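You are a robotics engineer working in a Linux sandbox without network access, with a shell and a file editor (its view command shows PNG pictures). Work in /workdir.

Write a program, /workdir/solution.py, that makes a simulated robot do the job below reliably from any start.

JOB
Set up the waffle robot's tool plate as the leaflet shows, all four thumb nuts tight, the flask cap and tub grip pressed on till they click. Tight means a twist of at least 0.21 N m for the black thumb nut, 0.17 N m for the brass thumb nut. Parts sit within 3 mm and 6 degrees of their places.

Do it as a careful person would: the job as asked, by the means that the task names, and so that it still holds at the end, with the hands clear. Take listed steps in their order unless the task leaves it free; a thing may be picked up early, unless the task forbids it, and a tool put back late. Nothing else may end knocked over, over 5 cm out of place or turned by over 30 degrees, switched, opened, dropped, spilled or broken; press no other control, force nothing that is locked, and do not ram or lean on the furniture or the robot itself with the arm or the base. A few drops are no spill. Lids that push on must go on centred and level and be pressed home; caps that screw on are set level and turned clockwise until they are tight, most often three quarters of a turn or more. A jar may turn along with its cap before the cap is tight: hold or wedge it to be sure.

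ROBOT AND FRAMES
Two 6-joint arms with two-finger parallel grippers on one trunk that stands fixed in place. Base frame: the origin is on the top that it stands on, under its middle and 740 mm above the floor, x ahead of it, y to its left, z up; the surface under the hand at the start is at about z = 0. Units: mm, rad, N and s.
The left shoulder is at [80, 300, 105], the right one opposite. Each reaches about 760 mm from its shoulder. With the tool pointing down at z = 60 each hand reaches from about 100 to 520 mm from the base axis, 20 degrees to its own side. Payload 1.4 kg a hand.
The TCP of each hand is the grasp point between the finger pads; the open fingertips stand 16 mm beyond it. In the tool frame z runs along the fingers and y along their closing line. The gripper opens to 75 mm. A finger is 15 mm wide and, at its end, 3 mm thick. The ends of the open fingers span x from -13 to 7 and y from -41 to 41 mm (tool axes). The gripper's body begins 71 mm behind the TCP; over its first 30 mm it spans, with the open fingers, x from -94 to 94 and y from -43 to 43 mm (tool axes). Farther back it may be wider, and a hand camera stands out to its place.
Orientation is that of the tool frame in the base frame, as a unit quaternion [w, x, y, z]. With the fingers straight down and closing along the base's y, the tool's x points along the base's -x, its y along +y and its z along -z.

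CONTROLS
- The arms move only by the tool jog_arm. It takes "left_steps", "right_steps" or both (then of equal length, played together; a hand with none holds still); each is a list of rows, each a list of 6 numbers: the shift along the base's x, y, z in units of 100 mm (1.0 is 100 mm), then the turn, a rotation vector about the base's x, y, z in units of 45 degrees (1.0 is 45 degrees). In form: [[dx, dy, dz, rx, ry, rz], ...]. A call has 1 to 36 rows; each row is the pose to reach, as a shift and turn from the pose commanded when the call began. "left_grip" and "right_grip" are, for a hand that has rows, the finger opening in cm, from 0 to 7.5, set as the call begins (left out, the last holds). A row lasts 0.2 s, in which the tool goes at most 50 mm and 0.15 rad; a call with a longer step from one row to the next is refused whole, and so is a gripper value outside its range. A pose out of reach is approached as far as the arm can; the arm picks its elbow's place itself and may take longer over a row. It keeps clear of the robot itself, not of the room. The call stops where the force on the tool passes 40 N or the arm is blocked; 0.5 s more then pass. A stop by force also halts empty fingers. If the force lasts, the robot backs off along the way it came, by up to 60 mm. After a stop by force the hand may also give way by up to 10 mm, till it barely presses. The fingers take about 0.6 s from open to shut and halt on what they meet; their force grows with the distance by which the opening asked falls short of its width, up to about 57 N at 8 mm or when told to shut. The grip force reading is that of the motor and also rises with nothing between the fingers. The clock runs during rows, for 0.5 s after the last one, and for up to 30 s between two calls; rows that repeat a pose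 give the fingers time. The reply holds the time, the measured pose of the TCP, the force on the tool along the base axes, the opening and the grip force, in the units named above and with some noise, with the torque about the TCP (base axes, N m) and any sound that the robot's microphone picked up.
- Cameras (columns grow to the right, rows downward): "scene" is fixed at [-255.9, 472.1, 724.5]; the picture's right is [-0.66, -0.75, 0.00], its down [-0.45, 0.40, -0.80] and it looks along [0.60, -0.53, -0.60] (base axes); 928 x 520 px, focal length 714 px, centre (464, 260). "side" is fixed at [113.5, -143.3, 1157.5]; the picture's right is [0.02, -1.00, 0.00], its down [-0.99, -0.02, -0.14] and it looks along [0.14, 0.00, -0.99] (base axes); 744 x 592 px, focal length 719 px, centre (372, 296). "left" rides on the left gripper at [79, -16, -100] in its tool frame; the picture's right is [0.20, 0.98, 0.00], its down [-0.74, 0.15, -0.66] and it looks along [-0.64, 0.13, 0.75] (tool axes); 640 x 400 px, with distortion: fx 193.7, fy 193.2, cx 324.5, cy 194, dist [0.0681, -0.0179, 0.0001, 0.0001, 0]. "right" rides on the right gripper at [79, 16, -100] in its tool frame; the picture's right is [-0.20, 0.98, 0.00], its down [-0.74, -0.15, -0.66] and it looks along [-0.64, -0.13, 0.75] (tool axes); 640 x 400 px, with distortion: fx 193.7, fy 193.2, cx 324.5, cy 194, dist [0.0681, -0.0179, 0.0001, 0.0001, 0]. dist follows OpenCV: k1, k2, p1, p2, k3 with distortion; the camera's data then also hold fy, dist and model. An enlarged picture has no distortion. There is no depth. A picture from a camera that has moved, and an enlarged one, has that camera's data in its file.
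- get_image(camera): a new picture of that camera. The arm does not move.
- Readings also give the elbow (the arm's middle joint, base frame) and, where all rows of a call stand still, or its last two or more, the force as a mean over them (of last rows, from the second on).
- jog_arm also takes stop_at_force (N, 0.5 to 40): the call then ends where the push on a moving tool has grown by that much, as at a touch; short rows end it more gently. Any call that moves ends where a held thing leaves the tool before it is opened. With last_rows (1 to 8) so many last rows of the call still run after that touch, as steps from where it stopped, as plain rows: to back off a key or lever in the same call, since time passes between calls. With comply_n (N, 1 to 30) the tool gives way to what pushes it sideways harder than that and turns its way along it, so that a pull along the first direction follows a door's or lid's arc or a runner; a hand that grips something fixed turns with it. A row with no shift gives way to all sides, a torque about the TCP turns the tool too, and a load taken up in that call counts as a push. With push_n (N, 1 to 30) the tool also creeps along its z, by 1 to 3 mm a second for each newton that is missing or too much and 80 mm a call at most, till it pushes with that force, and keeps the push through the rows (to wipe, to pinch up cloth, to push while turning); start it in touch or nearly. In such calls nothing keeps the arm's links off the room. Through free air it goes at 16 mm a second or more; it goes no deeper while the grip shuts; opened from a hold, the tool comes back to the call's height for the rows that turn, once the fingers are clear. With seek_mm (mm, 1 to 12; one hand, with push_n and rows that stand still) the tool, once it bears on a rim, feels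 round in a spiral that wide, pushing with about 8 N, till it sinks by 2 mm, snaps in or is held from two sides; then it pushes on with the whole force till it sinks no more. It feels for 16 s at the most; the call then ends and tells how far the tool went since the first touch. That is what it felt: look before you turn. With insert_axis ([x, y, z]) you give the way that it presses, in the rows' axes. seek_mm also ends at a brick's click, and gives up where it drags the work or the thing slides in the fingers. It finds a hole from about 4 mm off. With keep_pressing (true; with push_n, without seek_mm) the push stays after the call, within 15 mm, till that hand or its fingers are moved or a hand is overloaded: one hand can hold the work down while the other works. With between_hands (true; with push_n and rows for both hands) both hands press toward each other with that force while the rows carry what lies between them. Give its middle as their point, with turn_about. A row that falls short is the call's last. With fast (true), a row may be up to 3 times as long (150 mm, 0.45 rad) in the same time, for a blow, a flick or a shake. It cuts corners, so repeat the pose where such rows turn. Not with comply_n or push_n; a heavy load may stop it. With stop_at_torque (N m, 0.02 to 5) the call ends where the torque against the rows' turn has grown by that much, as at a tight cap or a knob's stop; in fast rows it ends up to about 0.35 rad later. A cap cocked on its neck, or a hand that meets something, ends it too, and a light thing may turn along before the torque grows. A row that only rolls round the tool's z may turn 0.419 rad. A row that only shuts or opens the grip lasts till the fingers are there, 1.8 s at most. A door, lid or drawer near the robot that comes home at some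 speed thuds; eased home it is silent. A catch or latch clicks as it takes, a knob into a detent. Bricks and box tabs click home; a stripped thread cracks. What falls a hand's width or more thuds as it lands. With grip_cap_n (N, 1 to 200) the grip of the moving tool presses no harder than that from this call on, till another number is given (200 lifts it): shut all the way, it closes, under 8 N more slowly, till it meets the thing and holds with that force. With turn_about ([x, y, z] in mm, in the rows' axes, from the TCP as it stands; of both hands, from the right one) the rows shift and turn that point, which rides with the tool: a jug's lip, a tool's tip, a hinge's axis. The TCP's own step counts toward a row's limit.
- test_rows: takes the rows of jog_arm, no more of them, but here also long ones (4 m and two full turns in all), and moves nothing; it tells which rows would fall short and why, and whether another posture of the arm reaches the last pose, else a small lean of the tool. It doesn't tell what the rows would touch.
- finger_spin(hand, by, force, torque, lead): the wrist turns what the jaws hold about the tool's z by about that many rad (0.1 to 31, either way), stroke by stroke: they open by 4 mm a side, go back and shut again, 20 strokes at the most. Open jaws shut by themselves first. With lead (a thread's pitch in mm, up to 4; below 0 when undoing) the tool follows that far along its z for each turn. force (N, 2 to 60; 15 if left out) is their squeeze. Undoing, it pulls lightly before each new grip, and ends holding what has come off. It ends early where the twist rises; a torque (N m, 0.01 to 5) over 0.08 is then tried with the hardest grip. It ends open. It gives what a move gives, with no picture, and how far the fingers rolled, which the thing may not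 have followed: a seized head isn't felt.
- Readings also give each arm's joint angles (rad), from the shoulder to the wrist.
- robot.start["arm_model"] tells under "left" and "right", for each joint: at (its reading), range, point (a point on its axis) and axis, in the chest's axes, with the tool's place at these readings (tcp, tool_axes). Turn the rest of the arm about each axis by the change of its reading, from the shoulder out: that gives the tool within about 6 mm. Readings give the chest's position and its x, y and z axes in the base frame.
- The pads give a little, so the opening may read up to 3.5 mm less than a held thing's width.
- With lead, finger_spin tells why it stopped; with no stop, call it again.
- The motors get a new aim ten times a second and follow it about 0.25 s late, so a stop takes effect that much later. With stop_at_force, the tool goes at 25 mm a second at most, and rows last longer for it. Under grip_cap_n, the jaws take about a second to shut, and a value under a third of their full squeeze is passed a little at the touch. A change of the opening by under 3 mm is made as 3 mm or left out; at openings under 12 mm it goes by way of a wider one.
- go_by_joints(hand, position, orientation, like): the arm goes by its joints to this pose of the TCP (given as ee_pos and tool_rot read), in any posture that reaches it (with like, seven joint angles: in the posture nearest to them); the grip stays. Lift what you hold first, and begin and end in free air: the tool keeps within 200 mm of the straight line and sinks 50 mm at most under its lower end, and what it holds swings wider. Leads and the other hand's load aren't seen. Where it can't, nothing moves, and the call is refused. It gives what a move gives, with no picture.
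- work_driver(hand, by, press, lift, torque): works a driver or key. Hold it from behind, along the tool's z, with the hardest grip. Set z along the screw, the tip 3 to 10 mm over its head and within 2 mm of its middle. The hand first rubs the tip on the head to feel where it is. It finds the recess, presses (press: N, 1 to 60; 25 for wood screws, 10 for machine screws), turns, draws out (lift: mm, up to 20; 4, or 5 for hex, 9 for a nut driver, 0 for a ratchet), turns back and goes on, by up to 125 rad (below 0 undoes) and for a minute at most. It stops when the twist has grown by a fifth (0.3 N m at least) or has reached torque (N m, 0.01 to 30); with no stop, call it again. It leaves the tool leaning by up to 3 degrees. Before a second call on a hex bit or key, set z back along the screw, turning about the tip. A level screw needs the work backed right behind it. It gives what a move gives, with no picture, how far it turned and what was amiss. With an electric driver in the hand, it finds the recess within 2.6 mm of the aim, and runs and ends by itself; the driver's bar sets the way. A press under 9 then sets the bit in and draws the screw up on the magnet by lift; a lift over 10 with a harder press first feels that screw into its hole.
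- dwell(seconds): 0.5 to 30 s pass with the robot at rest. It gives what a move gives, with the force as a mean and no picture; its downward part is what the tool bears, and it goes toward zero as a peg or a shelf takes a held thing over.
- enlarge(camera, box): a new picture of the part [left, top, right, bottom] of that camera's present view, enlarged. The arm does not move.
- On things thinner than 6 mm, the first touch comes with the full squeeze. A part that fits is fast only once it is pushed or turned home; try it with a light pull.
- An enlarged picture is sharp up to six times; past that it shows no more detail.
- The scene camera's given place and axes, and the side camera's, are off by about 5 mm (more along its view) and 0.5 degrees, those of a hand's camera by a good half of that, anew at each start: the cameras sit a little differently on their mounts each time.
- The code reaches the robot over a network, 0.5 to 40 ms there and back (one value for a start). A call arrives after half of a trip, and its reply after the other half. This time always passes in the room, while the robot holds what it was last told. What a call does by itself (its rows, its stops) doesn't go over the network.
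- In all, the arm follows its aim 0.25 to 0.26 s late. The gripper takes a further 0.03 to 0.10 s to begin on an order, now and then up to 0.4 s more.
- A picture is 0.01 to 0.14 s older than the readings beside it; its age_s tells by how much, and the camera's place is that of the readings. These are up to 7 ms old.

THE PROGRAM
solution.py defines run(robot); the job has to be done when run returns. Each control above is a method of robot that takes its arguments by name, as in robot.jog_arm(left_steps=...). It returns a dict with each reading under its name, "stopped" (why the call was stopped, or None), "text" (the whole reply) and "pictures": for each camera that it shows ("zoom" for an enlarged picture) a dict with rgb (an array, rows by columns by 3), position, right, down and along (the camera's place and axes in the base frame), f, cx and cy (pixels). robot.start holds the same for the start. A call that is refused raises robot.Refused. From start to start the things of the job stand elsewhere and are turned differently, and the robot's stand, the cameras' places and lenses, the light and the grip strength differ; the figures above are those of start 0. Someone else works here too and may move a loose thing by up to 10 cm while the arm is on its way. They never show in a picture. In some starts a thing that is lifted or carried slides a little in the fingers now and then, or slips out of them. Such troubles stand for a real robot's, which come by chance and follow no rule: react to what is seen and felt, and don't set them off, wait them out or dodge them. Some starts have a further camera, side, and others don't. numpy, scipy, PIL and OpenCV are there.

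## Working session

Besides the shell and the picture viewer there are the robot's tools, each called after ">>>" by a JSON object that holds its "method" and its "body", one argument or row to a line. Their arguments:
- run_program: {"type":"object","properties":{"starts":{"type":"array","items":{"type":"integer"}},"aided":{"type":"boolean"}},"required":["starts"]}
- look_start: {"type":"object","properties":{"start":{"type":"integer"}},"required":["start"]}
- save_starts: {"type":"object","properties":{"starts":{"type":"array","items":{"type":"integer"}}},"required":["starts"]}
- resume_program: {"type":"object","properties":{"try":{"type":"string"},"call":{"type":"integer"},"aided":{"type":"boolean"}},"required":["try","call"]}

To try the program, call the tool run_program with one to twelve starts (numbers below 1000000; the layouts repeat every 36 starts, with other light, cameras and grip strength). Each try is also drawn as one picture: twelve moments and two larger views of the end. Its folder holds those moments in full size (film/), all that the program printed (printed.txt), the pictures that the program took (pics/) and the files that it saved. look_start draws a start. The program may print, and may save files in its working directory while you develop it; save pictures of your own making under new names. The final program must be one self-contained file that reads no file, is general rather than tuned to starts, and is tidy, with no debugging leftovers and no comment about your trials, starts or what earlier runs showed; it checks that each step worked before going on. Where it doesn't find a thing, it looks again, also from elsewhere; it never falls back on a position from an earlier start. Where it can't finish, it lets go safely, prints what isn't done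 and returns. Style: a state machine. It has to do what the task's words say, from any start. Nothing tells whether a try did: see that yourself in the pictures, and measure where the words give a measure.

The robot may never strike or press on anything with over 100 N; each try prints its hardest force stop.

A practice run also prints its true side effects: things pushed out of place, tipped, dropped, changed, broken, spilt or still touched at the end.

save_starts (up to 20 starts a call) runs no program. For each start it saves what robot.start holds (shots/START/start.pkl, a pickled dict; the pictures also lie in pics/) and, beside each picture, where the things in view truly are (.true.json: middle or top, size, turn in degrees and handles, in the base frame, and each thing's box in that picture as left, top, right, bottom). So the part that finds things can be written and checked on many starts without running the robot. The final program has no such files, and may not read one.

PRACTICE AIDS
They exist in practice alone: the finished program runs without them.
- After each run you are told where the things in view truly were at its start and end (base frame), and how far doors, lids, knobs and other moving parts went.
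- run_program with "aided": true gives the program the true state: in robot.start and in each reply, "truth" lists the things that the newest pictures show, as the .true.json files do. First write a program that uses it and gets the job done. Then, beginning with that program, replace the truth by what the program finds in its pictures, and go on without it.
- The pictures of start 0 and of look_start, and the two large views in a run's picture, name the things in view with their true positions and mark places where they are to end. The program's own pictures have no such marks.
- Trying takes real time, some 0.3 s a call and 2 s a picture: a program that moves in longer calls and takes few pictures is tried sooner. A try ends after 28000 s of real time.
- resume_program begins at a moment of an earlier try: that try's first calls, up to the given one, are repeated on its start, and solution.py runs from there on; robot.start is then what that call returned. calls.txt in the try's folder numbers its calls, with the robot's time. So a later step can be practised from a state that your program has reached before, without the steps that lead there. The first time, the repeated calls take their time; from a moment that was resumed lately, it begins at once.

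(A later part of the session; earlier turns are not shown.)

```bash
cd /workdir; cat src/j_job.py | head -420
```

```text
from i_rig import *

# --------------------------------------------------------------------------------------- job

# Postures (of the right arm, in degrees) from which the hand's camera looks down on the table.
LOOKOUTS = ((25, 0, -10, -6, 20, -90), (15, 10, -20, -6, -20, 90), (-30, 0, -10, -6, -20, 90),
            (5, -14, 0, -6, 0, 0))
MORE_LOOKOUTS = ((55, 10, -20, -6, 0, 0), (-20, 15, -25, -6, 0, 0), (-65, 0, -10, -6, 0, 0),
                 (50, 0, -10, -6, -20, 90), (-60, 0, -10, -6, 20, -90), (20, 20, -30, -6, 0, 0))
MOST_TRIES, MOST_MISHAPS, MOST_PROBES = 12, 10, 16
TABLE_POINTS = AREA[20:-10:10, 35:-35:10].reshape(-1, 3) + 10 * Z


def corners_of(shape, pose, margin):
    points = apply(pose, np.vstack(shape.solids))
    return (points[:, None] + margin * np.r_[np.eye(3), -np.eye(3)]).reshape(-1, 3)


class Job:
    """The state machine. Each state is a method that returns the next one."""

    def __init__(self, robot):
        self.rig = Rig(robot)
        self.world = self.rig.world
        self.steps, self.done = list(leaflet_steps()), {}
        self.grasps = {kind: Grasps(kind) for kind in KINDS.values() if kind.pinches}
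        self.body = self.hand = self.move = self.stroke = self.taken_at = self.view = None
        self.tries = self.surveys = self.audits = self.mishaps = self.reseats = self.probes = self.strokes = 0
        self.hover, self.drags = 0.0, []

    def run(self):
        state = self.survey
        while state:
            try:
                state = state()
            except Slipped:
                state = self.lose_load
            except (Blocked, self.rig.robot.Refused):
                self.mishaps += 1
                state = self.back_off if self.mishaps < MOST_MISHAPS + 4 else self.abandon

    # -- what the states share

    @property
    def step(self):
        return self.steps[0]

    @property
    def base(self):
        return self.world.named(self.step.base)[0]

    def goal(self, step=None):
        step = step or self.step
        return self.world.named(step.base)[0].local @ shift(*step.seat)

    def target(self):
        """Where the present move is to leave the part."""
        return self.goal() @ self.move.target if self.move.final else self.move.target

    def grasp_pose(self, height=0.0):
        """The tool's pose in the grasp, shifted so that from this height it meets a leaning part squarely."""
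        pose, move = self.body.local, self.move
        lean = self.body.kind.upright(pose)[:2] * min(height, 25)
        return shift(*lean) @ skewed(pose @ move.grasp, pose @ move.centre[:, None], move.skew)

    def placing_pose(self, height):
        """The tool's pose with the part so high over its target."""
        return shift(z=height) @ self.target() @ inv(self.body.local)

    def can_place(self):
        """Whether the part can still be set down, as it now sits between the fingers."""
        tool, terrain = self.placing_pose(0), terrain_of(self.world)
        return (self.world.solve(self.hand, tool)[1] > 0
                and terrain.gap(terrain.bare, tool, np.r_[BODY_POINTS, fingers_at(self.move.width + 3)]) > -1)

    def height(self):
        return (self.world.pose(self.body) - self.target())[2, 3]

    def placed(self, height=0.0):
        """Whether the part is in its place, or at most so high over it. A click outweighs the sight."""
        body = self.body
        if body.clicked:
            return self.near_seat(body, self.step)
        return body.kind.sits(body.local, self.goal(), height + min(0.25 * (self.tries - 1), 1))

    def near_seat(self, body, step):
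        if body.local is None or self.world.named(step.base)[0].local is None:
            return False
        return body.kind.mismatch(body.local, self.goal(step))[0] < 10

    def plan(self, planner, *terms):
        """Finds a move for the part whose two ends the robot says it can reach."""
        world, body = self.world, self.body
        for _ in range(15):
            self.move = planner(world, body, self.grasps[body.kind], *terms)
            if not self.move:
                break
            self.hand, body.local = self.move.hand, body.local @ self.move.twin
            ends = self.grasp_pose(), self.target() @ self.move.grasp
            barred = [(self.hand, pose) for pose in ends if not self.rig.reaches(self.hand, pose)]
            if not barred:
                return True
            world.shunned += barred
        return False

    def on_nut(self):
        """The tool's poses in a stroke on the nut."""
        return shift(*self.goal()[:2, 3], self.body.local[2, 3]) @ self.stroke

    def turn_back(self):
        """Lets go of the nut, returns to the stroke's start and sees how far down it is."""
        poses, tool = self.on_nut(), self.world.tool(self.hand)
        nearest = norm(rotvec(inv(tool) @ poses)).argmin()
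        self.rig.trace(self.hand, poses[nearest::-1], 8, 0.38, opening=self.body.kind.core[0] + 12, fast=True)
        self.world.loosen(self.body, spread(0.05, 0.4, 0.05, 0))
        self.world.jostle(self.goal()[:3, 3])
        self.inspect()

    def ease_back(self, pose):
        """Turns a tight nut back from a tool pose until what it has dragged along is straight again."""
        for angle in np.array([3, 5, 6.5, 8]) * DEG:
            self.rig.glide(self.hand, about(self.goal()[:3, 3], np.r_[0, 0, 0, angle * Z]) @ pose, touching=True)
            if self.rig.reply[self.hand + '_moment'][2] < -0.14:
                break

    def view_from(self, camera, points=TABLE_POINTS):
        """A sharp view of as many of the points as a camera sees well."""
        if camera not in SIDES:
            return self.rig.look(camera, points, 1.25 * norm(self.rig.lenses[camera]['position'] - 330 * X))
        local = apply(inv(self.world.tool(camera) @ self.world.mount(camera)), points)
        return self.rig.look(camera, points[(norm(local) < 570) & (local[:, 1] < 0.4 * local[:, 2])], 500)

    def look_round(self, camera, bar):
        """Looks for all missing parts. From the second survey on, they may lie any way."""
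        view = self.view_from(camera)
        if view:
            scan(self.world, view, bar)
            for body in self.world.missing():
                if self.surveys > 1 and body.lead is None and not body.kind.fixed:
                    guess = Hunt(self.world, body).add(view, PLACES)
                    body.lead = guess.pose if guess and guess.support > body.kind.plain else None

    def hunt_for(self, body):
        """Looks from several sides round the place from which a part has gone."""
        likely = [body.lead]
        if self.steps and body.kind.name == self.step.part and self.base.local is not None:
            likely.append(shift(z=self.step.bearing) @ self.goal())
        hunt = Hunt(self.world, body, likely)
        point = middle = apply(body.lead, body.kind.shape.middle)
        for _ in range(7):
            hand = self.rig.look_out(point, [view.eye for view in hunt.views])
            view = self.view_from(hand, TABLE_POINTS[norm((TABLE_POINTS - point)[:, :2]) < 230])
            if view:
                self.world.observe(view)
                guess = hunt.add(view, PLACES[norm((PLACES - middle)[:, :2]) < 230])
                if guess and guess.certain:
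                    hunt.enter(view, guess.pose)
                    break
                point = apply(guess.pose, body.kind.shape.middle) if guess else middle
        body.lead = None

    def inspect(self, *more, margin=14):
        """Takes a close picture of the part. Tells how well it shows, or 0 if it is not there."""
        body = self.body
        points = [corners_of(body.kind.shape, pose, margin) for pose in (self.world.pose(body), *more)]
        self.view = self.rig.look(self.hand, np.vstack(points))
        support = self.world.observe(self.view).get(body, 0.0) if self.view else 0.0
        body.sure |= support >= body.kind.support
        return support * (support >= body.kind.support)

    def let_go(self):
        """Opens the fingers a little and lifts them off the part."""
        self.rig.open(self.hand, release_opening(self.move.width))
        self.rig.rise(self.hand, 28, touching=True)

    def lose_sight(self):
        self.world.forget(self.body)
        return self.search

    # -- the states

    def survey(self):
        rig, world = self.rig, self.world
        self.surveys += 1
        for hand in SIDES:
            rig.park(hand)
        for camera in rig.fixed_cameras:
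            self.look_round(camera, 1.4)
        for lookouts, bar in ((LOOKOUTS, 1.4), (MORE_LOOKOUTS, 1.3)):
            for hand in SIDES:
                for count, lookout in enumerate(lookouts):
                    if world.missing() or self.surveys == 1 and lookouts is LOOKOUTS and count < 3:
                        rig.swing(hand, posture(hand, lookout))
                        self.look_round(hand, bar)
        return self.choose

    def search(self):
        for body in self.world.missing():
            if body.lead is not None:
                self.hunt_for(body)
        return self.choose

    def choose(self):
        """Plans the next move of the leaflet's present step."""
        world = self.world
        if not self.steps:
            return self.audit
        for body in world.loose_parts():
            if body.local is not None and body.misses >= 2:
                world.forget(body)
        if any(body.lead is not None for body in world.missing()):
            return self.search
        bodies = [body for body in world.named(self.step.part) if body.local is not None and not body.fitted]
        if not bodies or self.base.local is None:
            return self.survey if self.surveys < 4 else self.finish
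        self.tries += 1
        if self.tries > MOST_TRIES or self.mishaps >= MOST_MISHAPS:
            return self.finish
        bodies.sort(key=lambda body: norm((body.local - self.goal())[:2, 3]) * (body is not self.body))
        for self.body in bodies:
            if self.step.lead and self.placed(self.step.bearing):
                return self.reach_nut
            if self.placed() and self.body.clicked == self.step.clicks and not self.body.doubted:
                return self.check
            if self.plan(plan_move, self.step, self.goal()):
                return self.approach
        return self.clear_way if self.body.hunted else self.lose_sight()

    def clear_way(self):
        """Sets aside a loose part that is in the way."""
        body = self.body
        for self.body in in_the_way(self.world, body, self.grasps[body.kind], self.step, self.goal()):
            if self.plan(plan_aside):
                return self.approach
        self.body = body
        return self.shove

    def shove(self):
        """Pushes a part that cannot be gripped where it lies to a better place."""
        rig, body, planned = self.rig, self.body, self.body.local
        for self.hand, poses, way in plan_shoves(self.world, body, self.grasps[body.kind])[:200]:
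            if rig.reaches(self.hand, *poses) and rig.reaches(self.hand, poses[0]):
                break
        else:
            self.tries += 2
            return self.lose_sight()
        rig.travel(self.hand, poses[0], 40, tallest(self.world.loose_parts()))
        rig.open(self.hand, FORK)
        self.inspect(margin=40)
        poses = shift(*(body.local - planned)[:2, 3]) @ poses
        rig.descend(self.hand, poses[0], 0)
        rig.trace(self.hand, poses, 5, touching=True)
        rig.trace(self.hand, poses[::-1], touching=True)
        rig.rise(self.hand, 40, touching=True)
        body.local = shift(*way) @ body.local
        return self.lose_sight()

    def approach(self):
        """Comes down on the part in stages, looking each time whether it still lies as planned."""
        rig, hand, body, planned = self.rig, self.hand, self.body, self.body.local
        floor = tallest(self.world.loose_parts())
        top = apply(body.local, np.vstack(body.kind.shape.solids))[:, 2].max()
        low = np.clip(top + 25 - self.grasp_pose()[2, 3], 30, 60)
        high = max(floor + 32 - self.grasp_pose()[2, 3], low)
        rig.travel(hand, self.grasp_pose(high), high, floor)
        rig.open(hand, approach_opening(self.move.width, self.move.skew))
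        self.world.loosen(body, spread(0.3, 0, 0, 0.5))
        supports = []
        for height, margin in ((high, 60), (low, 14), (10, 14))[int(high < low + 25):]:
            if height < high:
                rig.descend(hand, self.grasp_pose(height), height)
            supports.append(self.inspect(margin=margin))
            if not supports[-1]:
                return self.lose_sight()
            if (body.kind.reversible or body.hunted) and height < high:
                body.local = right_way_round(self.world, self.view, body)
            distance, angle = body.kind.mismatch(body.local, planned)
            if distance > 6 or angle > 6 * DEG:
                return self.choose
        if body.hunted or max(supports) >= body.kind.plain:
            return self.grasp
        rig.rise(hand, 28)
        return self.lose_sight()

    def grasp(self):
        rig, hand, body, move = self.rig, self.hand, self.body, self.move
        rig.settle(hand, shift(z=4) @ self.grasp_pose(4), 0.8)
        rig.glide(hand, self.grasp_pose(), touching=True)
        rig.shut(hand, body.kind.squeeze)
        if not move.width - 4.5 < rig.gap(hand) < move.width + 2 + 30 * abs(move.skew):
            rig.open(hand, approach_opening(move.width, move.skew))
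            rig.rise(hand, 28, touching=True)
            return self.lose_sight()
        tool = self.taken_at = self.world.tool(hand)
        pose, centre = body.local, (body.local @ move.centre)[:3]
        closing = (pose @ move.grasp)[:3, 1]
        squeezed = np.r_[tool[:3, 1] * ((tool[:3, 3] - centre) @ tool[:3, 1]), np.cross(closing, tool[:3, 1])]
        doubt = np.r_[0.4, 0.3, 0.3, np.array([0.6, 1, 0.6]) * DEG + abs(move.skew) / 2]
        self.world.take(body, hand, about(centre, squeezed) @ pose, doubt)
        body.width = move.width
        rig.rise(hand, 8)
        self.inspect()
        return self.carry

    def carry(self):
        travel = self.step.travel if self.move.final else 0
        self.rig.travel(self.hand, self.placing_pose(travel + 5), 8)
        self.world.loosen(self.body, spread(0.15, 0.15, 0.3, 0.3))
        if not self.inspect(self.target()):
            self.world.loosen(self.body, np.r_[4, 0.5, 4, 2 * DEG, 12 * DEG, 2 * DEG])
            if not self.inspect(margin=30):
                return self.put_back
        if not self.can_place():
            return self.put_back
        self.hover, self.probes = travel + 2, 0
        return self.align if self.move.final else self.set_down

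    def set_down(self):
        self.rig.glide(self.hand, self.placing_pose(4))
        self.rig.glide(self.hand, self.placing_pose(-0.5), 2, touching=True)
        return self.release

    def put_back(self):
        """Sets the part down where it was taken."""
        rig, hand, body = self.rig, self.hand, self.body
        tool = self.taken_at
        tool = shift(z=max(self.world.floor(tool[:3, 3]) - lowest(body.kind.shape, tool @ body.local), 0)) @ tool
        rig.travel(hand, tool, 15)
        rig.descend(hand, tool, 4)
        rig.glide(hand, tool, 2, touching=True)
        self.move.final = False
        return self.release

    def align(self):
        """Holds the part just over its seat, by sight."""
        self.probes += 1
        if self.probes > MOST_PROBES or not self.can_place():
            return self.put_back
        for _ in range(3):
            self.rig.glide(self.hand, self.placing_pose(self.hover), touching=self.hover < self.step.travel)
            self.inspect(self.target())
            error = twist_between(self.world.pose(self.body), self.target())
            if norm(error[:2]) < 0.8 and norm(error[3:]) < DEG:
                break
        return self.insert

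    def insert(self):
        """Lowers the part. If it stands on a rim, the next try goes a little to one side."""
        rig, hand, step = self.rig, self.hand, self.step
        radius, angle = 0.45 * np.sqrt(max(self.probes - 2, 0)), 2.4 * self.probes
        aside = shift(radius * np.cos(angle), radius * np.sin(angle))
        end, seated = step.bearing - 2, step.bearing + (0.9 + 0.1 * self.probes if step.lead else 2)
        rig.clicked = False
        if step.jiggle:
            along = step.jiggle * self.goal()[:3, 1]
            rig.trace(hand, [shift(*side * along) @ aside @ self.placing_pose(height) for side, height
                             in ((0, 4), (1, 3), (-1, 2), (1, 1), (-1, 0.5), (0, 0))], 1.5, touching=True)
        for height in np.r_[np.arange(self.hover - 7, end + 3, -6), end]:
            rig.glide(hand, aside @ self.placing_pose(height), 3, touching=True)
            if step.clicks and rig.clicked:
                break
            if self.height() > (max(height + 2.8, seated) if height > end else seated):
                self.world.jostle(self.goal()[:3, 3])
                self.hover = min(self.height() + 3.5, step.travel + 2)
                return self.align
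        self.world.jostle(self.goal()[:3, 3])
        return self.press if step.clicks else self.release

    def press(self):
        """Pushes harder and harder until the click."""
        rig, hand = self.rig, self.hand
        for height in self.height() - np.arange(3, 19, 3):
            if not rig.clicked:
                rig.glide(hand, self.placing_pose(height), 2, touching=True)
        rig.glide(hand, self.placing_pose(self.height()), 3, touching=True)
        if rig.clicked:
            self.body.clicked = True
            return self.release
        self.hover = self.step.travel + 2
        return self.align

    def release(self):
        world, body = self.world, self.body
        if self.move.final:
            height = self.step.bearing if self.step.lead else 0
            world.put(body, shift(z=height) @ self.target(), spread(0.6, 0.9, 0.9, 1), self.base)
        else:
            world.put(body, world.settled(body.kind, world.pose(body)), spread(1.5, 0.1, 0.1, 2))
        self.let_go()
        if not self.inspect():
            return self.lose_sight()
        return self.check if self.move.final and not self.step.lead else self.choose

    def reach_nut(self):
        rig, body = self.rig, self.body
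        self.hand, self.stroke = plan_stroke(self.world, body, self.goal()[:3, 3])
        rig.travel(self.hand, self.on_nut()[0], 25)
        rig.open(self.hand, body.kind.core[0] + 12)
        self.inspect()
        rig.settle(self.hand, self.on_nut()[0], 1.5)
        self.strokes, self.drags = 0, []
        return self.run_down

    def run_down(self):
        """One stroke with a light grip, which ends where the nut begins to bear."""
        rig, hand, body = self.rig, self.hand, self.body
        self.strokes += 1
        if self.strokes > 20 or (body.local - self.goal())[2, 3] < -3:
            rig.rise(hand, 28, touching=True)
            return self.lose_sight()
        drops = np.arange(len(self.stroke)) * self.step.lead / 72
        poses = [shift(z=-drop) @ pose for drop, pose in zip(drops, self.on_nut())]
        free = rig.trace(hand, poses, 8, 0.38, touching=True, opening=0, grip_cap_n=26, stop_at_torque=0.1,
                         fast=True)
        drag = rig.reply[hand + '_moment'][2]
        if free:
            body.local = shift(z=-drops[-1]) @ body.local
            self.drags.append(drag)
        self.turn_back()
        return self.run_down if free and drag < np.median(self.drags) + 0.1 else self.tighten
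```

```bash
cd /workdir; sed -n 420,520p src/j_job.py; cat src/g_hunt.py
```

```text
        return self.run_down if free and drag < np.median(self.drags) + 0.1 else self.tighten

    def tighten(self):
        """Turns the nut in small steps with a firm grip until the twist is well over its mark."""
        rig, hand, twists = self.rig, self.hand, [0, 0]
        rig.shut(hand, self.body.kind.squeeze)
        for pose in self.on_nut()[1:15]:
            rig.glide(hand, pose, touching=True)
            twists.append(rig.reply[hand + '_moment'][2] - np.median(self.drags or [0.1]))
            if min(twists[-2:]) > max(1.5 * self.step.twist, 0.28):
                break
        if min(twists[-2:]) < 1.25 * self.step.twist:
            self.turn_back()
            return self.run_down
        if self.base.kind.play:
            self.ease_back(pose)
        rig.open(hand, self.body.kind.core[0] + 12)
        rig.rise(hand, 28)
        self.world.jostle(self.goal()[:3, 3])
        self.inspect()
        return self.check

    def check(self):
        body = self.body
        if not self.placed():
            return self.choose
        if body.kind.name == 'clamp' and body.local[:3, 2] @ self.goal()[:3, 2] < np.cos(1.8 * DEG):
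            if self.reseats < 2 and self.plan(plan_aside):
                return self.reseat
        twins = body.local @ body.kind.symmetries
        body.local = twins[norm(rotvec(inv(self.goal()) @ twins)).argmin()]
        body.fitted, self.tries, self.world.shunned = True, 0, []
        self.done[self.steps.pop(0)] = body
        return self.choose

    def reseat(self):
        """A clamp that sits askew lies on a skewer that is not home. Both are set in anew."""
        self.reseats += 1
        for step in [step for step in self.done if step.part == 'skewer'][::-1]:
            skewer = self.done.pop(step)
            skewer.fitted, skewer.doubted = False, True
            self.steps.insert(0, step)
        return self.approach

    def audit(self):
        """Looks the whole plate over. A step whose part has left its place is done again."""
        world, plate = self.world, self.world.named('plate')[0].local
        self.audits += 1
        for along in (-100, 0, 100):
            hand = self.rig.look_out(apply(plate, (along, 0, 40)))
            view = self.view_from(hand, apply(plate, grid(range(-170, 171, 20), range(-100, 101, 20), (0, 110))))
            if view:
                world.observe(view)
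        for body in self.done.values():
            if body.misses >= 3:
                world.forget(body)
                self.hunt_for(body)
        for step, body in list(self.done.items()):
            body.fitted = self.near_seat(body, step)
            if not body.fitted:
                self.steps.append(step)
                del self.done[step]
        return self.choose if self.steps and self.audits < 3 else self.finish

    def lose_load(self):
        self.world.forget(self.body)
        self.rig.open(self.hand, OPEN)
        self.rig.rise(self.hand, 30, touching=True)
        return self.search

    def back_off(self):
        """After an unforeseen touch or a refused move, goes up and takes stock."""
        hand = self.rig.moving
        if hand == self.hand:
            self.world.shunned.append((hand, self.rig.goal))
        self.rig.rise(hand, 30, touching=True)
        if self.rig.load(hand):
            return self.put_back
        self.look_round(hand, 1.4)
        return self.choose

    def finish(self):
        for hand in SIDES:
            self.rig.park(hand)
        return self.report

    def abandon(self):
        """When the arms can no longer be led, lets go where they are."""
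        still = {f'{hand}_steps': [[0] * 6] * 4 for hand in SIDES}
        self.rig.robot.jog_arm(left_grip=OPEN / 10, right_grip=OPEN / 10, **still)
        return self.report

    def report(self):
        print('Not done: ' + ', '.join(step.label for step in self.steps) if self.steps else 'The plate is set up.')


def run(robot):
    Job(robot).run()
from g_finder import *


PLACES = grid(np.arange(0, 750, 50), np.arange(-900, 901, 50), [0])


def unexplained(world, view):
    """A copy of a view without the edges of the robot's hand and of the known bodies."""
    rest = copy.copy(view)
    rest.blocked, rest.cache = view.blocked.copy(), {}
    for body in world.found():
        edges = world.shown_edges(view, body)
        ends = edges[:, None, :3] + edges[:, None, 3:] * body.kind.shape.spacing * np.array([[-0.6], [0.6]])
        cv2.polylines(rest.blocked, list(view.project(ends)[0].round().astype(np.int32)), False, 1, 4)
    for shape, place in view.screens:
        view.fill(rest.blocked, apply(view.pose @ place, shape.solids[0]))
    return rest


@dataclass
class Guess:
    """Where a part may be."""
    pose: np.ndarray
    support: float
    evidence: float  # grows with the number of its edges that are seen
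    certain: bool  # several views show it plainly


class Hunt:
    """The search for a part that has fallen or was moved, and may lie any way and on anything."""

    def __init__(self, world, body, likely=()):
        self.world, self.body, self.kind, self.poses = world, body, body.kind, list(likely)
        self.terrain, self.views = terrain_of(world), []

    def sweep(self, view, places, count=10):
        """Poses round the places at which the part's edges and colour agree best with a picture."""
        kind, found = self.kind, []
        colours = colour_maps(view)
        paint = cv2.blur(colours[kind.colour], (5, 5)) if colours else np.zeros((1, 1))
        blur = max(2.0, kind.shape.radius / 22)
        yaws = 2 * np.pi * midpoints(int(2.1 * kind.shape.radius / blur))
        across = 50 * (midpoints(int(26 / blur)) - 0.5)
        for place in places[view.within(view.project(places)[0], -30)]:
            spots = place * (1, 1, 0) + grid(across, across, [0])
            tops = np.c_[spots[:, :2], self.terrain.under(self.terrain.bare, UPRIGHT, spots)[1]]
            spots[:, 2] = self.world.floor(spots)
            spots = np.r_[spots, tops[(tops[:, 2] > spots[:, 2] + 2) & (tops[:, 2] < 125)]]
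            field = view.edge_field(blur * view.scale_at(place))
            for rest in kind.rests:
                core = apply(rest, Z * np.mean(kind.core[2:]))
                pixels = view.project(spots + core * Z)[0]
                tints = view.lookup(paint, pixels) * view.within(pixels)
                folds = kind.folds or len(yaws) if abs(rest[2, 2]) > 0.9 else 1
                for yaw in yaws[:-(-len(yaws) // folds)]:
                    pose = shift(*place) @ turn(Z, yaw) @ shift(*-core[:2]) @ rest
                    edges = moved(np.hstack(kind.shape.edges(apply(inv(pose), view.eye))), pose)
                    edges = edges[::max(1, len(edges) // 70)]
                    pixels = view.project(edges[:, :3] + (spots - place)[:, None])[0]
                    agreement = view.lookup(field, pixels) * doubled(edge_normals(view, edges)[1])
                    scores = agreement.real.mean(1) + 0.2 * tints
                    found.append((scores.max(), shift(*spots[scores.argmax()] - place) @ pose))
        best = []
        for _, pose in sorted(found, key=lambda each: -each[0])[:20 * count]:
            gaps = [kind.mismatch(pose, other) for other in best]
            if len(best) < count and all(far > 4 * blur or angle > 25 * DEG for far, angle in gaps):
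                best.append(pose)
        return best

    def weigh(self, pose):
        """Fits the part to all views at once."""
        kind, seen = self.kind, {}
        others = [(body.kind.shape, self.world.pose(body)) for body in self.world.found()]
        cov = kind.doubt(pose, spread(2.5, 4, 6, 4))
        for view in self.views[::-1] * 3:
            edges, middle = visible_edges(view, kind.shape, pose, others), apply(pose, kind.shape.middle)
            if len(edges) > max(20, 0.4 * len(kind.shape.edges(apply(inv(pose), view.eye))[0])):
                fit = refine(view, edges, middle, cov, search(view, edges, middle, cov), (2.0, 1.4, 1.0))
                pose, seen[view] = fit.motion @ pose, (fit.support, len(edges))
                cov = np.linalg.solve(np.eye(6) + cov @ fit.information / 30, cov)
                cov += kind.doubt(pose, spread(0.4, 0.4, 0.3, 0.3))
        if not seen:
            return Guess(pose, 0.0, 0.0, False)
        supports, counts = np.array(list(seen.values())).T
        points = outline_points(kind.shape)
        placed = apply(pose, points)
        sunk = np.percentile(self.world.floor(placed) - placed[:, 2], 97)
        afloat = self.terrain.gap(self.terrain.narrow, pose, points)
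        supports -= 0.05 * max(max(sunk, afloat) - (2 if len(seen) > 1 else 6), 0)
        overturned = self.body.lead is not None and not kind.same_side_up(pose, self.body.lead)
        evidence = counts @ (supports - 0.6 * kind.plain - 0.1 * (overturned and not self.body.fell))
        leaning = kind.upright(pose)[2] < np.cos(8 * DEG)
        certain = len(seen) > 1 and supports.mean() > kind.plain + 0.08 * leaning
        return Guess(pose, supports.mean(), evidence, certain)

    def add(self, view, places):
        """Takes in another view. Gives the guess that the views bear out best, if there is one."""
        self.views.append(unexplained(self.world, view))
        self.poses += self.sweep(self.views[-1], places)
        self.poses += [view.pose @ each.seen for each in sightings(self.world, view, [self.kind])[:3]]
        guesses = sorted(map(self.weigh, self.poses), key=lambda guess: -guess.evidence)[:4]
        guesses += [self.weigh(pose) for guess in guesses for pose in self.kind.reversals(guess.pose)]
        guesses = [guess for guess in guesses if guess.support > self.kind.plain - 0.12]
        self.poses += [guess.pose for guess in guesses]
        return max(guesses, key=lambda guess: guess.evidence, default=None)

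    def enter(self, view, pose):
        """Puts the body into the world at a pose that the views bear out."""
        world, body = self.world, self.body
        level = world.settled(self.kind, pose)
        distance, angle = self.kind.mismatch(pose, level)
        if distance < 2.5 and angle < 3 * DEG:
            world.put(body, level, spread(2, 0.5, 0.5, 2))
        else:
            world.put(body, pose, spread(2, 2, 2, 2))
        world.measure(view, body)
        body.sure = body.hunted = True
```

```bash
cd /workdir; cat src/g_finder.py; cat src/e_parts.py
```

```text
from f_world2 import *

# ------------------------------------------------------------------------------------ finder

CELL = 2.0
AREA_X, AREA_Y = np.arange(-20, 740, CELL), np.arange(-900, 900, CELL)
AREA = grid(AREA_X, AREA_Y, [0]).reshape(len(AREA_X), len(AREA_Y), 3).astype(np.float32)


def ramp(values, low, high):
    return np.clip((values - low) / (high - low), 0, 1)


def colour_maps(view):
    """How much each pixel has each of the parts' colours, judged against the table's brown."""
    small = cv2.resize(view.smooth(1.2), None, fx=0.5, fy=0.5, interpolation=cv2.INTER_AREA)
    logs = np.log(small + 4)
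    tones = np.dstack([logs[..., 1], logs[..., 0] - logs[..., 1], logs[..., 1] - logs[..., 2]])
    spots = AREA[20:300:4, ::4].reshape(-1, 3)
    samples = view.lookup(tones, view.project(spots[view.shows(spots)])[0])
    brown = samples[(samples[:, 0] > 3.7) & (abs(samples[:, 1:] - 0.35) < 0.27).all(1)]
    if len(brown) < 30:
        return None
    light, warm, yellow = np.moveaxis(tones - np.median(brown, 0), -1, 0)
    red = ramp(warm, 0.15, 0.4) * ramp(warm - yellow, 0.3, 0.6)
    blue = ramp(yellow + warm, -0.75, -1.0) * ramp(light, -1.6, -1.3)
    neutral = ramp(warm + yellow, -0.2, -0.38) * (1 - blue) * ramp(yellow, 0.05, -0.05)
    dark = ramp(light, -0.6, -1.0) * (1 - blue) * ramp(yellow, 0.8, 0.5)
    black = np.maximum(dark, neutral * ramp(light, 0.0, -0.3))
    return {'red': red, 'blue': blue, 'black': black * (1 - red), 'corded': np.maximum(black, red),
            'grey': np.maximum(neutral, dark) * (1 - red), 'white': neutral * ramp(light, -0.5, -0.2),
            'brown': ramp(abs(warm) + abs(yellow), 0.4, 0.25) * ramp(light, -1.2, -0.9),
            'green': ramp(warm, -0.4, -0.7) * ramp(yellow, -0.2, 0.0),
            'yellow': ramp(yellow, 0.25, 0.6) * ramp(warm, -0.5, -0.3) * ramp(warm, 0.6, 0.4)}


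def explained(world, view):
    """Where the picture shows the robot or a body that is already known."""
    mask = view.blocked.copy()
    things = [(shape, view.pose @ place) for shape, place in view.screens]
    things += [(body.kind.shape, world.pose(body)) for body in world.found()]
    for shape, pose in things:
        for corners in shape.solids[1 if shape is KINDS['plate'].shape else 0:]:
            view.fill(mask, apply(pose, corners))
    return cv2.dilate(mask, np.ones((5, 5), np.uint8))


def table_map(view, image, height):
    """An image as it lies on the level plane at a height; 0.5 where it tells nothing."""
    axes = view.pose[:3, :3].T
    ratio = image.shape[1] / view.size[0]
    lens = np.array([[view.focal, 0, view.centre[0]], [0, view.focal, view.centre[1]], [0, 0, 1]])
    plane = np.c_[CELL * Y, CELL * X, np.array([AREA_X[0], AREA_Y[0], height]) - view.eye]
    homography = np.diag([ratio, ratio, 1]) @ lens @ axes @ plane
    flat = cv2.warpPerspective(image, homography, AREA.shape[1::-1], borderValue=0.5,
                               flags=cv2.INTER_LINEAR | cv2.WARP_INVERSE_MAP)
    depth = homography[2] @ np.array([0, 0, 1]) + np.add.outer(
        homography[2, 1] * np.arange(len(AREA_X)), homography[2, 0] * np.arange(len(AREA_Y)))
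    return np.where(depth > 20, flat, np.float32(0.5))


def spot(view, paint, kind, rest):
    """Poses at which a patch of the kind's colour has the outline of its core, with scores."""
    width, length, bottom, top = kind.core
    middle = apply(rest, (0, 0, (bottom + top) / 2))
    width, length, height = abs(rest[:3, :3]) @ (width, length, top - bottom)
    patch = np.minimum(*(table_map(view, paint, middle[2] + side * (height / 2 - 1))
                         for side in (1, -1)))
    is_round = not kind.folds and abs(rest[2, 2]) > 0.9
    corner = width / 2 - 2.5 if is_round else 2.0
    spacing = (width + length) / 12
    inner = rounded_outline(width - 5, length - 5, corner, spacing)[0]
    outer = rounded_outline(width + 8, length + 8, corner + 6.5, spacing)[0]
    probes = np.r_[inner, inner[::2] / 2, outer]
    inside = len(probes) - len(outer)
    weights = np.r_[np.full(inside, 0.5 / inside), np.full(len(outer), -0.5 / len(outer))]
    window = max(1, int(min(width, length) / CELL * 0.6))
    margin = int(np.hypot(width, length) / 2 / CELL) + 5
    stride = 3 if width > 200 else 1
    dense = cv2.blur(patch, (window, window)) > 0.68
    dense &= cv2.blur(patch, (2 * margin, 2 * margin)) < 0.93
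    cells = np.argwhere(dense[::stride, ::stride]) * stride
    if not len(cells):
        return []
    patch = np.pad(patch, margin, constant_values=0.5)
    index = (cells + margin) @ (patch.shape[1], 1)
    quarters = 2 if abs(width - length) > 3 else 1
    yaws = [0.0] if is_round else np.pi / 2 * quarters * midpoints(int(quarters * margin / 1.6))
    scores = np.array([patch.ravel()[index[:, None] + (apply(turn(Z, yaw), probes)[:, :2] / CELL)
                       .round().astype(int) @ (patch.shape[1], 1)] @ weights + 0.5 for yaw in yaws])
    best, found = scores.max(0), []
    while len(found) < 4 + kind.count and best.max() > 0.7:
        i = best.argmax()
        place = shift(*AREA[tuple(cells[i])]) @ turn(Z, yaws[scores[:, i].argmax()])
        alike = 4 if not kind.folds else kind.folds if abs(rest[2, 2]) > 0.9 else 1
        for quarter in range(0, max(4 // alike, 1), quarters):
            found_pose = place @ turn(Z, quarter * np.pi / 2) @ shift(-middle[0], -middle[1]) @ rest
            yield best[i], found_pose
        found.append(i)
        best[norm(cells - cells[i]) * CELL < min(max(width, length) / 2, 40)] = 0


@dataclass
class Sighting:
    kind: Kind
    seen: np.ndarray  # its pose in the camera's frame
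    support: float
    patch: float
    shown: float  # the share of its edges that lie in the open

    @property
    def merit(self):
        return self.support + self.patch + 0.3 * self.shown + 2 * (0.25 - self.kind.support)


def try_pose(world, view, kind, pose, deviations, patch=0.85):
    """Fits a kind of part near a pose."""
    others = [(body.kind.shape, world.pose(body)) for body in world.found()]
    cov = kind.doubt(pose, deviations) + world.table_doubt(view, pose[:3, 3])
    for _ in range(2):
        edges = visible_edges(view, kind.shape, pose, others)
        if len(edges) < 20:
            return None
        middle = apply(pose, kind.shape.middle)
        fit = refine(view, edges, middle, cov, search(view, edges, middle, cov), (2.0, 1.4, 1.0))
        pose, cov = fit.motion @ pose, cov / 25
        if fit.support < kind.support - 0.1:
            return None
    shown = len(edges) / len(kind.shape.edges(apply(inv(pose), view.eye))[0])
    return Sighting(kind, inv(view.pose) @ pose, fit.support, patch, shown)


def right_way_round(world, view, body):
    """A part's pose, turned end for end if a picture shows its marks better that way."""
    kind, pose = body.kind, body.local
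    poses = [each for each in (pose, *kind.reversals(pose))
             if abs(lowest(kind.shape, each) - lowest(kind.shape, pose)) < 2.5]
    body.local = None
    fits = [try_pose(world, view, kind, each, spread(0.7, 0.3, 0.3, 1)) for each in poses]
    body.local = pose
    supports = np.array([fit.support if fit else 0.0 for fit in fits])
    supports -= [0.1 * (not body.fell and not kind.same_side_up(each, pose)) for each in poses]
    best = supports.argmax()
    better = supports[best] > supports[0] + 0.03 > 0.03 and fits[best].shown > 0.92 * fits[0].shown
    return poses[best] if better else pose


def on_table(view, brown, kind, pose):
    """Whether the table's brown, or what is known to stand on it, surrounds a part."""
    width, length = kind.core[:2]
    ring = apply(pose, kind.shape.middle * (1, 1, 0)) * (1, 1, 0) + rounded_outline(
        *[np.hypot(width, length) + 30] * 2, np.hypot(width, length) / 2 + 15, 8)[0]
    pixels = view.project(ring)[0]
    return np.where(view.within(pixels), view.lookup(brown, pixels), 0.5).mean() > 0.5


def sightings(world, view, kinds):
    """What a picture shows of these kinds of part, the most convincing first."""
    colours = colour_maps(view)
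    if colours is None:
        return []
    known = cv2.resize(explained(world, view), colours['red'].shape[::-1],
                       interpolation=cv2.INTER_NEAREST)
    brown = np.where(known, 0.6, colours['brown'])
    for plate in world.named('plate'):
        if plate.local is not None:
            top = np.zeros_like(view.blocked)
            view.fill(top, apply(plate.local, plate.kind.shape.solids[0]))
            brown = np.maximum(brown, cv2.resize(top, brown.shape[::-1]))
    found = []
    for kind in kinds:
        paint = np.where(known, 0.5, colours[kind.colour]).astype(np.float32)
        size = spread(12, 0.3, 0.1, 3) if kind.name == 'plate' else spread(2, 0.3, 0.3, 5)
        found += [try_pose(world, view, kind, pose, size, patch) for rest in kind.rests[:len(kind.tips)]
                  for patch, pose in spot(view, paint, kind, rest) if on_table(view, brown, kind, pose)]
    return sorted(filter(None, found), key=lambda sighting: -sighting.merit)


def overlapping(world, kind, pose):
    """The known bodies whose room a part at this pose would take up."""
    width, length, bottom, top = kind.core
    across = np.linspace(-0.4, 0.4, 5)
    points = apply(pose, grid(across * width, across * length, [(bottom + top) / 2]))
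    points[:, 2] = lowest(kind.shape, pose) + 3
    backs = {body: inv(world.pose(body)) for body in world.found()}
    return [body for body, back in backs.items() if body.kind.shape.hides(
        apply(back, points), apply(back, pose[:3, 3] + 5000 * Z), 0).mean() > 0.18]


def enter(world, view, sighting):
    """Adds a sighted part to the world if the filter can square it with the picture."""
    kind, pose = sighting.kind, view.pose @ sighting.seen
    body = next(body for body in world.missing() if body.kind is kind)
    height = 0.1 if kind.core else 4
    world.put(body, world.settled(kind, pose), spread(30, height, height / 2, 5))
    body.merit, body.sure = sighting.merit, False
    if world.measure(view, body, pose @ inv(body.local)) < kind.support:
        body.local = None
    return body


def find_plate_and_leaflet(world, view):
    (plate,), (leaflet,) = world.named('plate'), world.named('leaflet')
    if plate.local is None:
        for sighting in sightings(world, view, [plate.kind]):
            if plate.local is None and sighting.support > 0.8 and sighting.shown > 0.35:
                enter(world, view, sighting).sure = True
    if plate.local is not None and leaflet.local is None:
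        sighting = try_pose(world, view, leaflet.kind, plate.local @ shift(-25, 262), spread(30, 1, 0.2, 4))
        if sighting and sighting.support > 0.85 and sighting.shown > 0.28:
            enter(world, view, sighting).sure = True


def scan(world, view, bar):
    """Refines the known bodies with a picture, adds new ones and replaces mistaken ones."""
    world.observe(view)
    for body in world.found():
        if body.misses >= 2 and not body.hand and not body.fitted:
            world.forget(body)
    judged = []
    for _ in range(3):
        count = len(world.missing())
        find_plate_and_leaflet(world, view)
        doubtful = {body: body.local for body in world.found() if not body.sure and body not in judged}
        for body in doubtful:
            body.local = None
        kinds = {body.kind: None for body in world.missing() if body.kind.name not in ('plate', 'leaflet')}
        found = sightings(world, view, kinds)
        for body, pose in doubtful.items():
            body.local = pose
        for sighting in found:
            if sighting.merit > bar and sighting.shown > 0.7:
                judged += judge(world, view, sighting, judged)
        if len(world.missing()) >= count:
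            break


def judge(world, view, sighting, judged):
    """Lets a sighting bear out a body, replace doubtful ones or add one. Tells which it is now."""
    kind = sighting.kind
    pose = world.settled(kind, view.pose @ sighting.seen)
    rivals = overlapping(world, kind, pose)
    for body in rivals:
        if body.kind is kind and body not in judged and kind.mismatch(pose, body.local)[1] < 15 * DEG:
            body.merit, body.sure = max(body.merit, sighting.merit), body.sure or sighting.shown > 0.9
            return [body]
    if any(body.sure or body in judged or body.merit > sighting.merit + 0.1 for body in rivals):
        return []
    others = [body for body in world.named(kind.name) if body.local is not None and body not in rivals]
    if len(others) == kind.count:
        weakest = min(others, key=lambda body: body.merit + 9 * (body.sure or body in judged))
        if weakest.sure or weakest in judged or weakest.merit > sighting.merit:
            return []
        rivals.append(weakest)
    for body in rivals:
        body.local = None
    body = enter(world, view, sighting)
    return [body] if body.local is not None else []
from d_views import *

# ------------------------------------------------------------------------------------- parts

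UPRIGHT = np.eye(4)


def lowest(shape, pose):
    return apply(pose, np.vstack(shape.solids))[:, 2].min()


@dataclass
class Pinch:
    """A place where two faces of a part can be taken between the fingers."""
    centre: tuple
    axis: np.ndarray
    width: float
    depth: float  # how far the fingertips best reach beyond the centre
    cost: float = 0.0


@dataclass(eq=False)
class Kind:
    name: str
    shape: Shape
    colour: str = 'grey'
    core: tuple = ()  # width, length, bottom and top of the plain piece by which it is spotted
    pinches: tuple = ()
    count: int = 1
    folds: int = 1  # how many times it looks the same in a turn; 0 if it is round
    fixed: bool = False
    support: float = 0.5  # the share of its edges that a picture must show
    squeeze: float = 200.0  # the most that the fingers may press on it (N)
    play: float = 0.0  # how far it can shift in its seat
    reversible: bool = False  # it looks much the same turned end for end
    plain: float = 0.75  # the share of its edges that a close picture usually shows at least
    tips: tuple = ((X, 0),)  # the ways it may lie on the table, the usual one first
    tumbles: tuple = ()  # further ways in which it may lie after a fall

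    def doubt(self, pose, deviations):
        """The covariance of a twist of such a part. A round one's turn about its axis is left out."""
        root = np.diag(deviations)
        if not self.folds:
            root[3:] -= 0.99 * np.outer(pose[:3, 2], pose[:3, 2]) @ root[3:]
        return root @ root.T

    @cached_property
    def rests(self):
        tipped = [turn(axis, degrees * DEG) for axis, degrees in self.tips + self.tumbles]
        return [shift(z=-lowest(self.shape, each)) @ each for each in tipped]

    @cached_property
    def symmetries(self):
        count = self.folds or 24
        return np.array([turn(Z, 2 * np.pi * i / count) for i in range(count)])

    @cached_property
    def ups(self):
        """The directions in the part that can point straight up when it lies at rest."""
        return np.vstack([(rest @ self.symmetries)[:, 2, :3] for rest in self.rests])

    def upright(self, pose):
        """The direction that would be straight up if a part at this pose did not lean."""
        return pose[:3, :3] @ self.ups[(self.ups @ pose[2, :3]).argmax()]

    def levelled(self, pose):
        up = self.upright(pose)
        lean = unit(np.cross(up, Z)) * np.arccos(min(up[2], 1))
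        return about(apply(pose, self.shape.middle), np.r_[0, 0, 0, lean]) @ pose

    def reversals(self, pose):
        """The poses in which such a part is turned end for end in the same place."""
        turned = [pose @ about(Z * np.mean(self.core[2:]), np.r_[0, 0, 0, np.pi * axis])
                  for axis in ((X, Y, Z) if self.folds == 1 else (Y,))]
        overturns = any(rest[2, 2] < -0.9 for rest in self.rests)
        return [each for each in turned if each[2, 2] > -0.7 or overturns]

    def rest_index(self, pose):
        """In which of its ways such a part lies."""
        return next((i for i, rest in enumerate(self.rests) if self.same_side_up(pose, rest)), 0)

    def same_side_up(self, pose, other):
        return ((pose @ self.symmetries)[:, 2, :3] @ other[2, :3]).max() > 0.8

    def mismatch(self, pose, other):
        """How far apart two poses of such a part are: their middles, and their turn."""
        turns = norm(rotvec(pose[:3, :3].T @ (other @ self.symmetries)[:, :3, :3]))
        if not self.folds:
            turns = np.arccos(np.clip(pose[:3, 2] @ other[:3, 2], -1, 1))
        return norm(apply(pose, self.shape.middle) - apply(other, self.shape.middle)), turns.min()

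    def sits(self, pose, goal, height=0.0):
        """Whether such a part is at its goal, or at most so high over it."""
        error = (pose - goal)[:3, 3]
        return norm(error[:2]) < 2.5 and -3 < error[2] < height + 1.8 and self.mismatch(pose, goal)[1] < 4.5 * DEG


def tab_pinch(kind):
    return Pinch((0, HOLE_Y[kind] + 11, 6), X, 30, 4)


OVER = ((X, 90), (X, 180))
KINDS = {kind.name: kind for kind in (
    Kind('plate', plate_shape(), 'grey', (350, 200, 0, 12), fixed=True),
    Kind('leaflet', leaflet_shape(), fixed=True),
    Kind('stand', stand_shape(), 'grey', (46, 46, 0, 52), folds=4, fixed=True),
    Kind('cradle', mount_shape('cradle'), 'blue', (58, 130, 0, 16),
         (Pinch((0, -45, 9), X, 58, 6), Pinch((0, -10, 9), X, 58, 6, 1),
          Pinch((0, 40, 9), X, 58, 6, 4), tab_pinch('cradle'))),
    Kind('holder', mount_shape('holder'), 'red', (58, 58, 0, 36),
         (tab_pinch('holder'), Pinch((0, -5, 22), X, 58, 10, 0.5), Pinch((0, 0, 24), Y, 58, 9, 2))),
    Kind('dock', mount_shape('dock'), 'black', (70, 54, 0, 12),
         (tab_pinch('dock'), Pinch((25, 0, 7), Y, 54, 4, 3), Pinch((-25, 0, 7), Y, 54, 4, 3)),
         plain=0.6),
    Kind('nut', nut_shape(28, 19, 8.7), 'black', (28, 28, 5, 16),
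         (Pinch((0, 0, 10.5), X, 28, 7), Pinch((0, 0, 8), X, 28, 4, 3)), count=3, folds=0, plain=0.65, tumbles=OVER),
    Kind('body', fork_body_shape(), 'grey', (60, 44, 0, 16),
         (Pinch((0, 0, 13), X, 60, 3.5), Pinch((0, 0, 13), Y, 44, 3.5), Pinch((0, 0, 8), X, 60, 5),
          Pinch((0, 0, 8), Y, 44, 5)), folds=2, play=1, tumbles=((X, 90), (Y, 90))),
    Kind('skewer', skewer_shape(), 'white', (12, 36, 0, 12),
         (Pinch((0, 0, 9.5), X, 12, 2), Pinch((0, 9, 9.5), X, 12, 2),
          Pinch((0, -9, 9.5), X, 12, 2, 0.5), Pinch((0, 0, 7), X, 12, 4),
          Pinch((0, 0, 11), Y, 36, 2, 4)), count=2, play=1),
    Kind('clamp', clamp_shape(), 'grey', (60, 36, 0, 16),
         (Pinch((0, 0, 9), X, 60, 6), Pinch((0, 0, 9), Y, 36, 6)), folds=2, play=1,
         tumbles=(*OVER, (Y, 90))),
    Kind('brass', nut_shape(24, 18, 6.6), 'yellow', (24, 24, 5, 16),
         (Pinch((0, 0, 10.5), X, 24, 7), Pinch((0, 0, 8), X, 24, 4, 3)), folds=0, tumbles=OVER),
    Kind('tub', tub_shape(), 'white', (50, 122, 0, 36),
         (Pinch((0, 10, 30), X, 50, 12), Pinch((0, 47, 26), X, 50, 10),
          Pinch((0, -30, 30), X, 50, 12, 2), Pinch((0, 48, 28), Y, 26, 6, 4)),
         support=0.45, plain=0.6, play=1),
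    Kind('flask', flask_shape(), 'white', (46, 46, 14, 26), (Pinch((0, 0, 68), X, 21, 12),),
         folds=0, support=0.45, plain=0.65, play=1.3, tumbles=((X, 101),)),
    Kind('grip', grip_shape(), 'grey', (32, 22, 0, 27),
         (Pinch((0, 0, 13.5), X, 32, 8), Pinch((0, 0, 13.5), X, 32, 2, 1),
          Pinch((0, 0, 13.5), Y, 22, 8), Pinch((0, 0, 13.5), Z, 27, 6, 1)),
         folds=2, reversible=True, plain=0.7, play=1, tips=((X, 90), (X, 0)), tumbles=((X, 180), (Y, 90))),
    Kind('cap', cap_shape(), 'yellow', (29, 29, 0, 18),
         (Pinch((0, 0, 10), X, 29, 7), Pinch((0, 0, 7), X, 29, 5, 3)), folds=0, play=1.3, tumbles=OVER),
    Kind('brush', brush_shape(), 'green', (30, 30, 48, 72),
         (Pinch((0, 0, 61), X, 30, 9), Pinch((0, 0, 56), X, 30, 6, 3)), folds=0, tumbles=((X, 88), (X, 180))),
    Kind('pull', pull_shape(), 'corded', (51, 37, 0, 32),
         (Pinch((0, 0, 18), Y, 37, 11), Pinch((0, 0, 18), X, 51, 11), Pinch((0, 0, 16), Z, 31.5, 9, 1)),
         folds=2, support=0.45, plain=0.7, tumbles=(*OVER, (Y, 90))),
)}
OPEN_FINGERS = Kind('fingers', open_fingers_shape(), fixed=True, support=0.6)


@dataclass(eq=False)
class Step:
    """One part's place in the leaflet."""
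    label: str
    part: str
    base: str  # the part that it sits on
    seat: tuple  # where it ends, in that part's frame
    travel: float  # how far above its seat it first meets anything
    bearing: float = 0.0  # how far above its seat it comes to rest by its own weight
    lead: float = 0.0  # the pitch of a nut's thread
    twist: float = 0.0  # at which a nut is tight (N m)
    clicks: bool = False
    jiggle: float = 0.0  # how far it is worked to and fro along its y, to get it off a low rim


def leaflet_steps():
    names = {'cradle': 'tub cradle', 'holder': 'flask holder', 'dock': 'fork dock'}
    for part, name in names.items():
        yield Step(name, part, 'plate', (STUD_X[part], STUD_Y - HOLE_Y[part], PLATE_TOP), 22)
    for part, name in names.items():
        yield Step(f'black nut of the {name}', 'nut', 'plate', (STUD_X[part], STUD_Y, 22), 12, 7, 1.25, 0.21)
    yield Step('fork body', 'body', 'dock', (0, 0, 4), 8)
    yield Step('left skewer', 'skewer', 'body', (-19, 0, 10), 6, jiggle=1.8)
    yield Step('right skewer', 'skewer', 'body', (19, 0, 10), 6, jiggle=1.8)
    yield Step('fork clamp', 'clamp', 'body', (0, 0, 19.5), 25.5)
    yield Step('brass nut', 'brass', 'body', (0, 0, 35.5), 9.5, 5.5, 1.0, 0.17)
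    yield Step('batter tub', 'tub', 'cradle', (0, 0, 4), 12)
    yield Step('flask', 'flask', 'holder', (0, 0, 4), 32)
    yield Step('tub grip', 'grip', 'tub', (0, 50, 36), 10, 4, clicks=True)
    yield Step('flask cap', 'cap', 'flask', (0, 0, 79.5), 12.5, 3.5, clicks=True)
    yield Step('oil brush', 'brush', 'plate', (*TUBE, 16), 48)
    yield Step('pull block', 'pull', 'plate', (*PULL_PINS, PLATE_TOP), 14)
```

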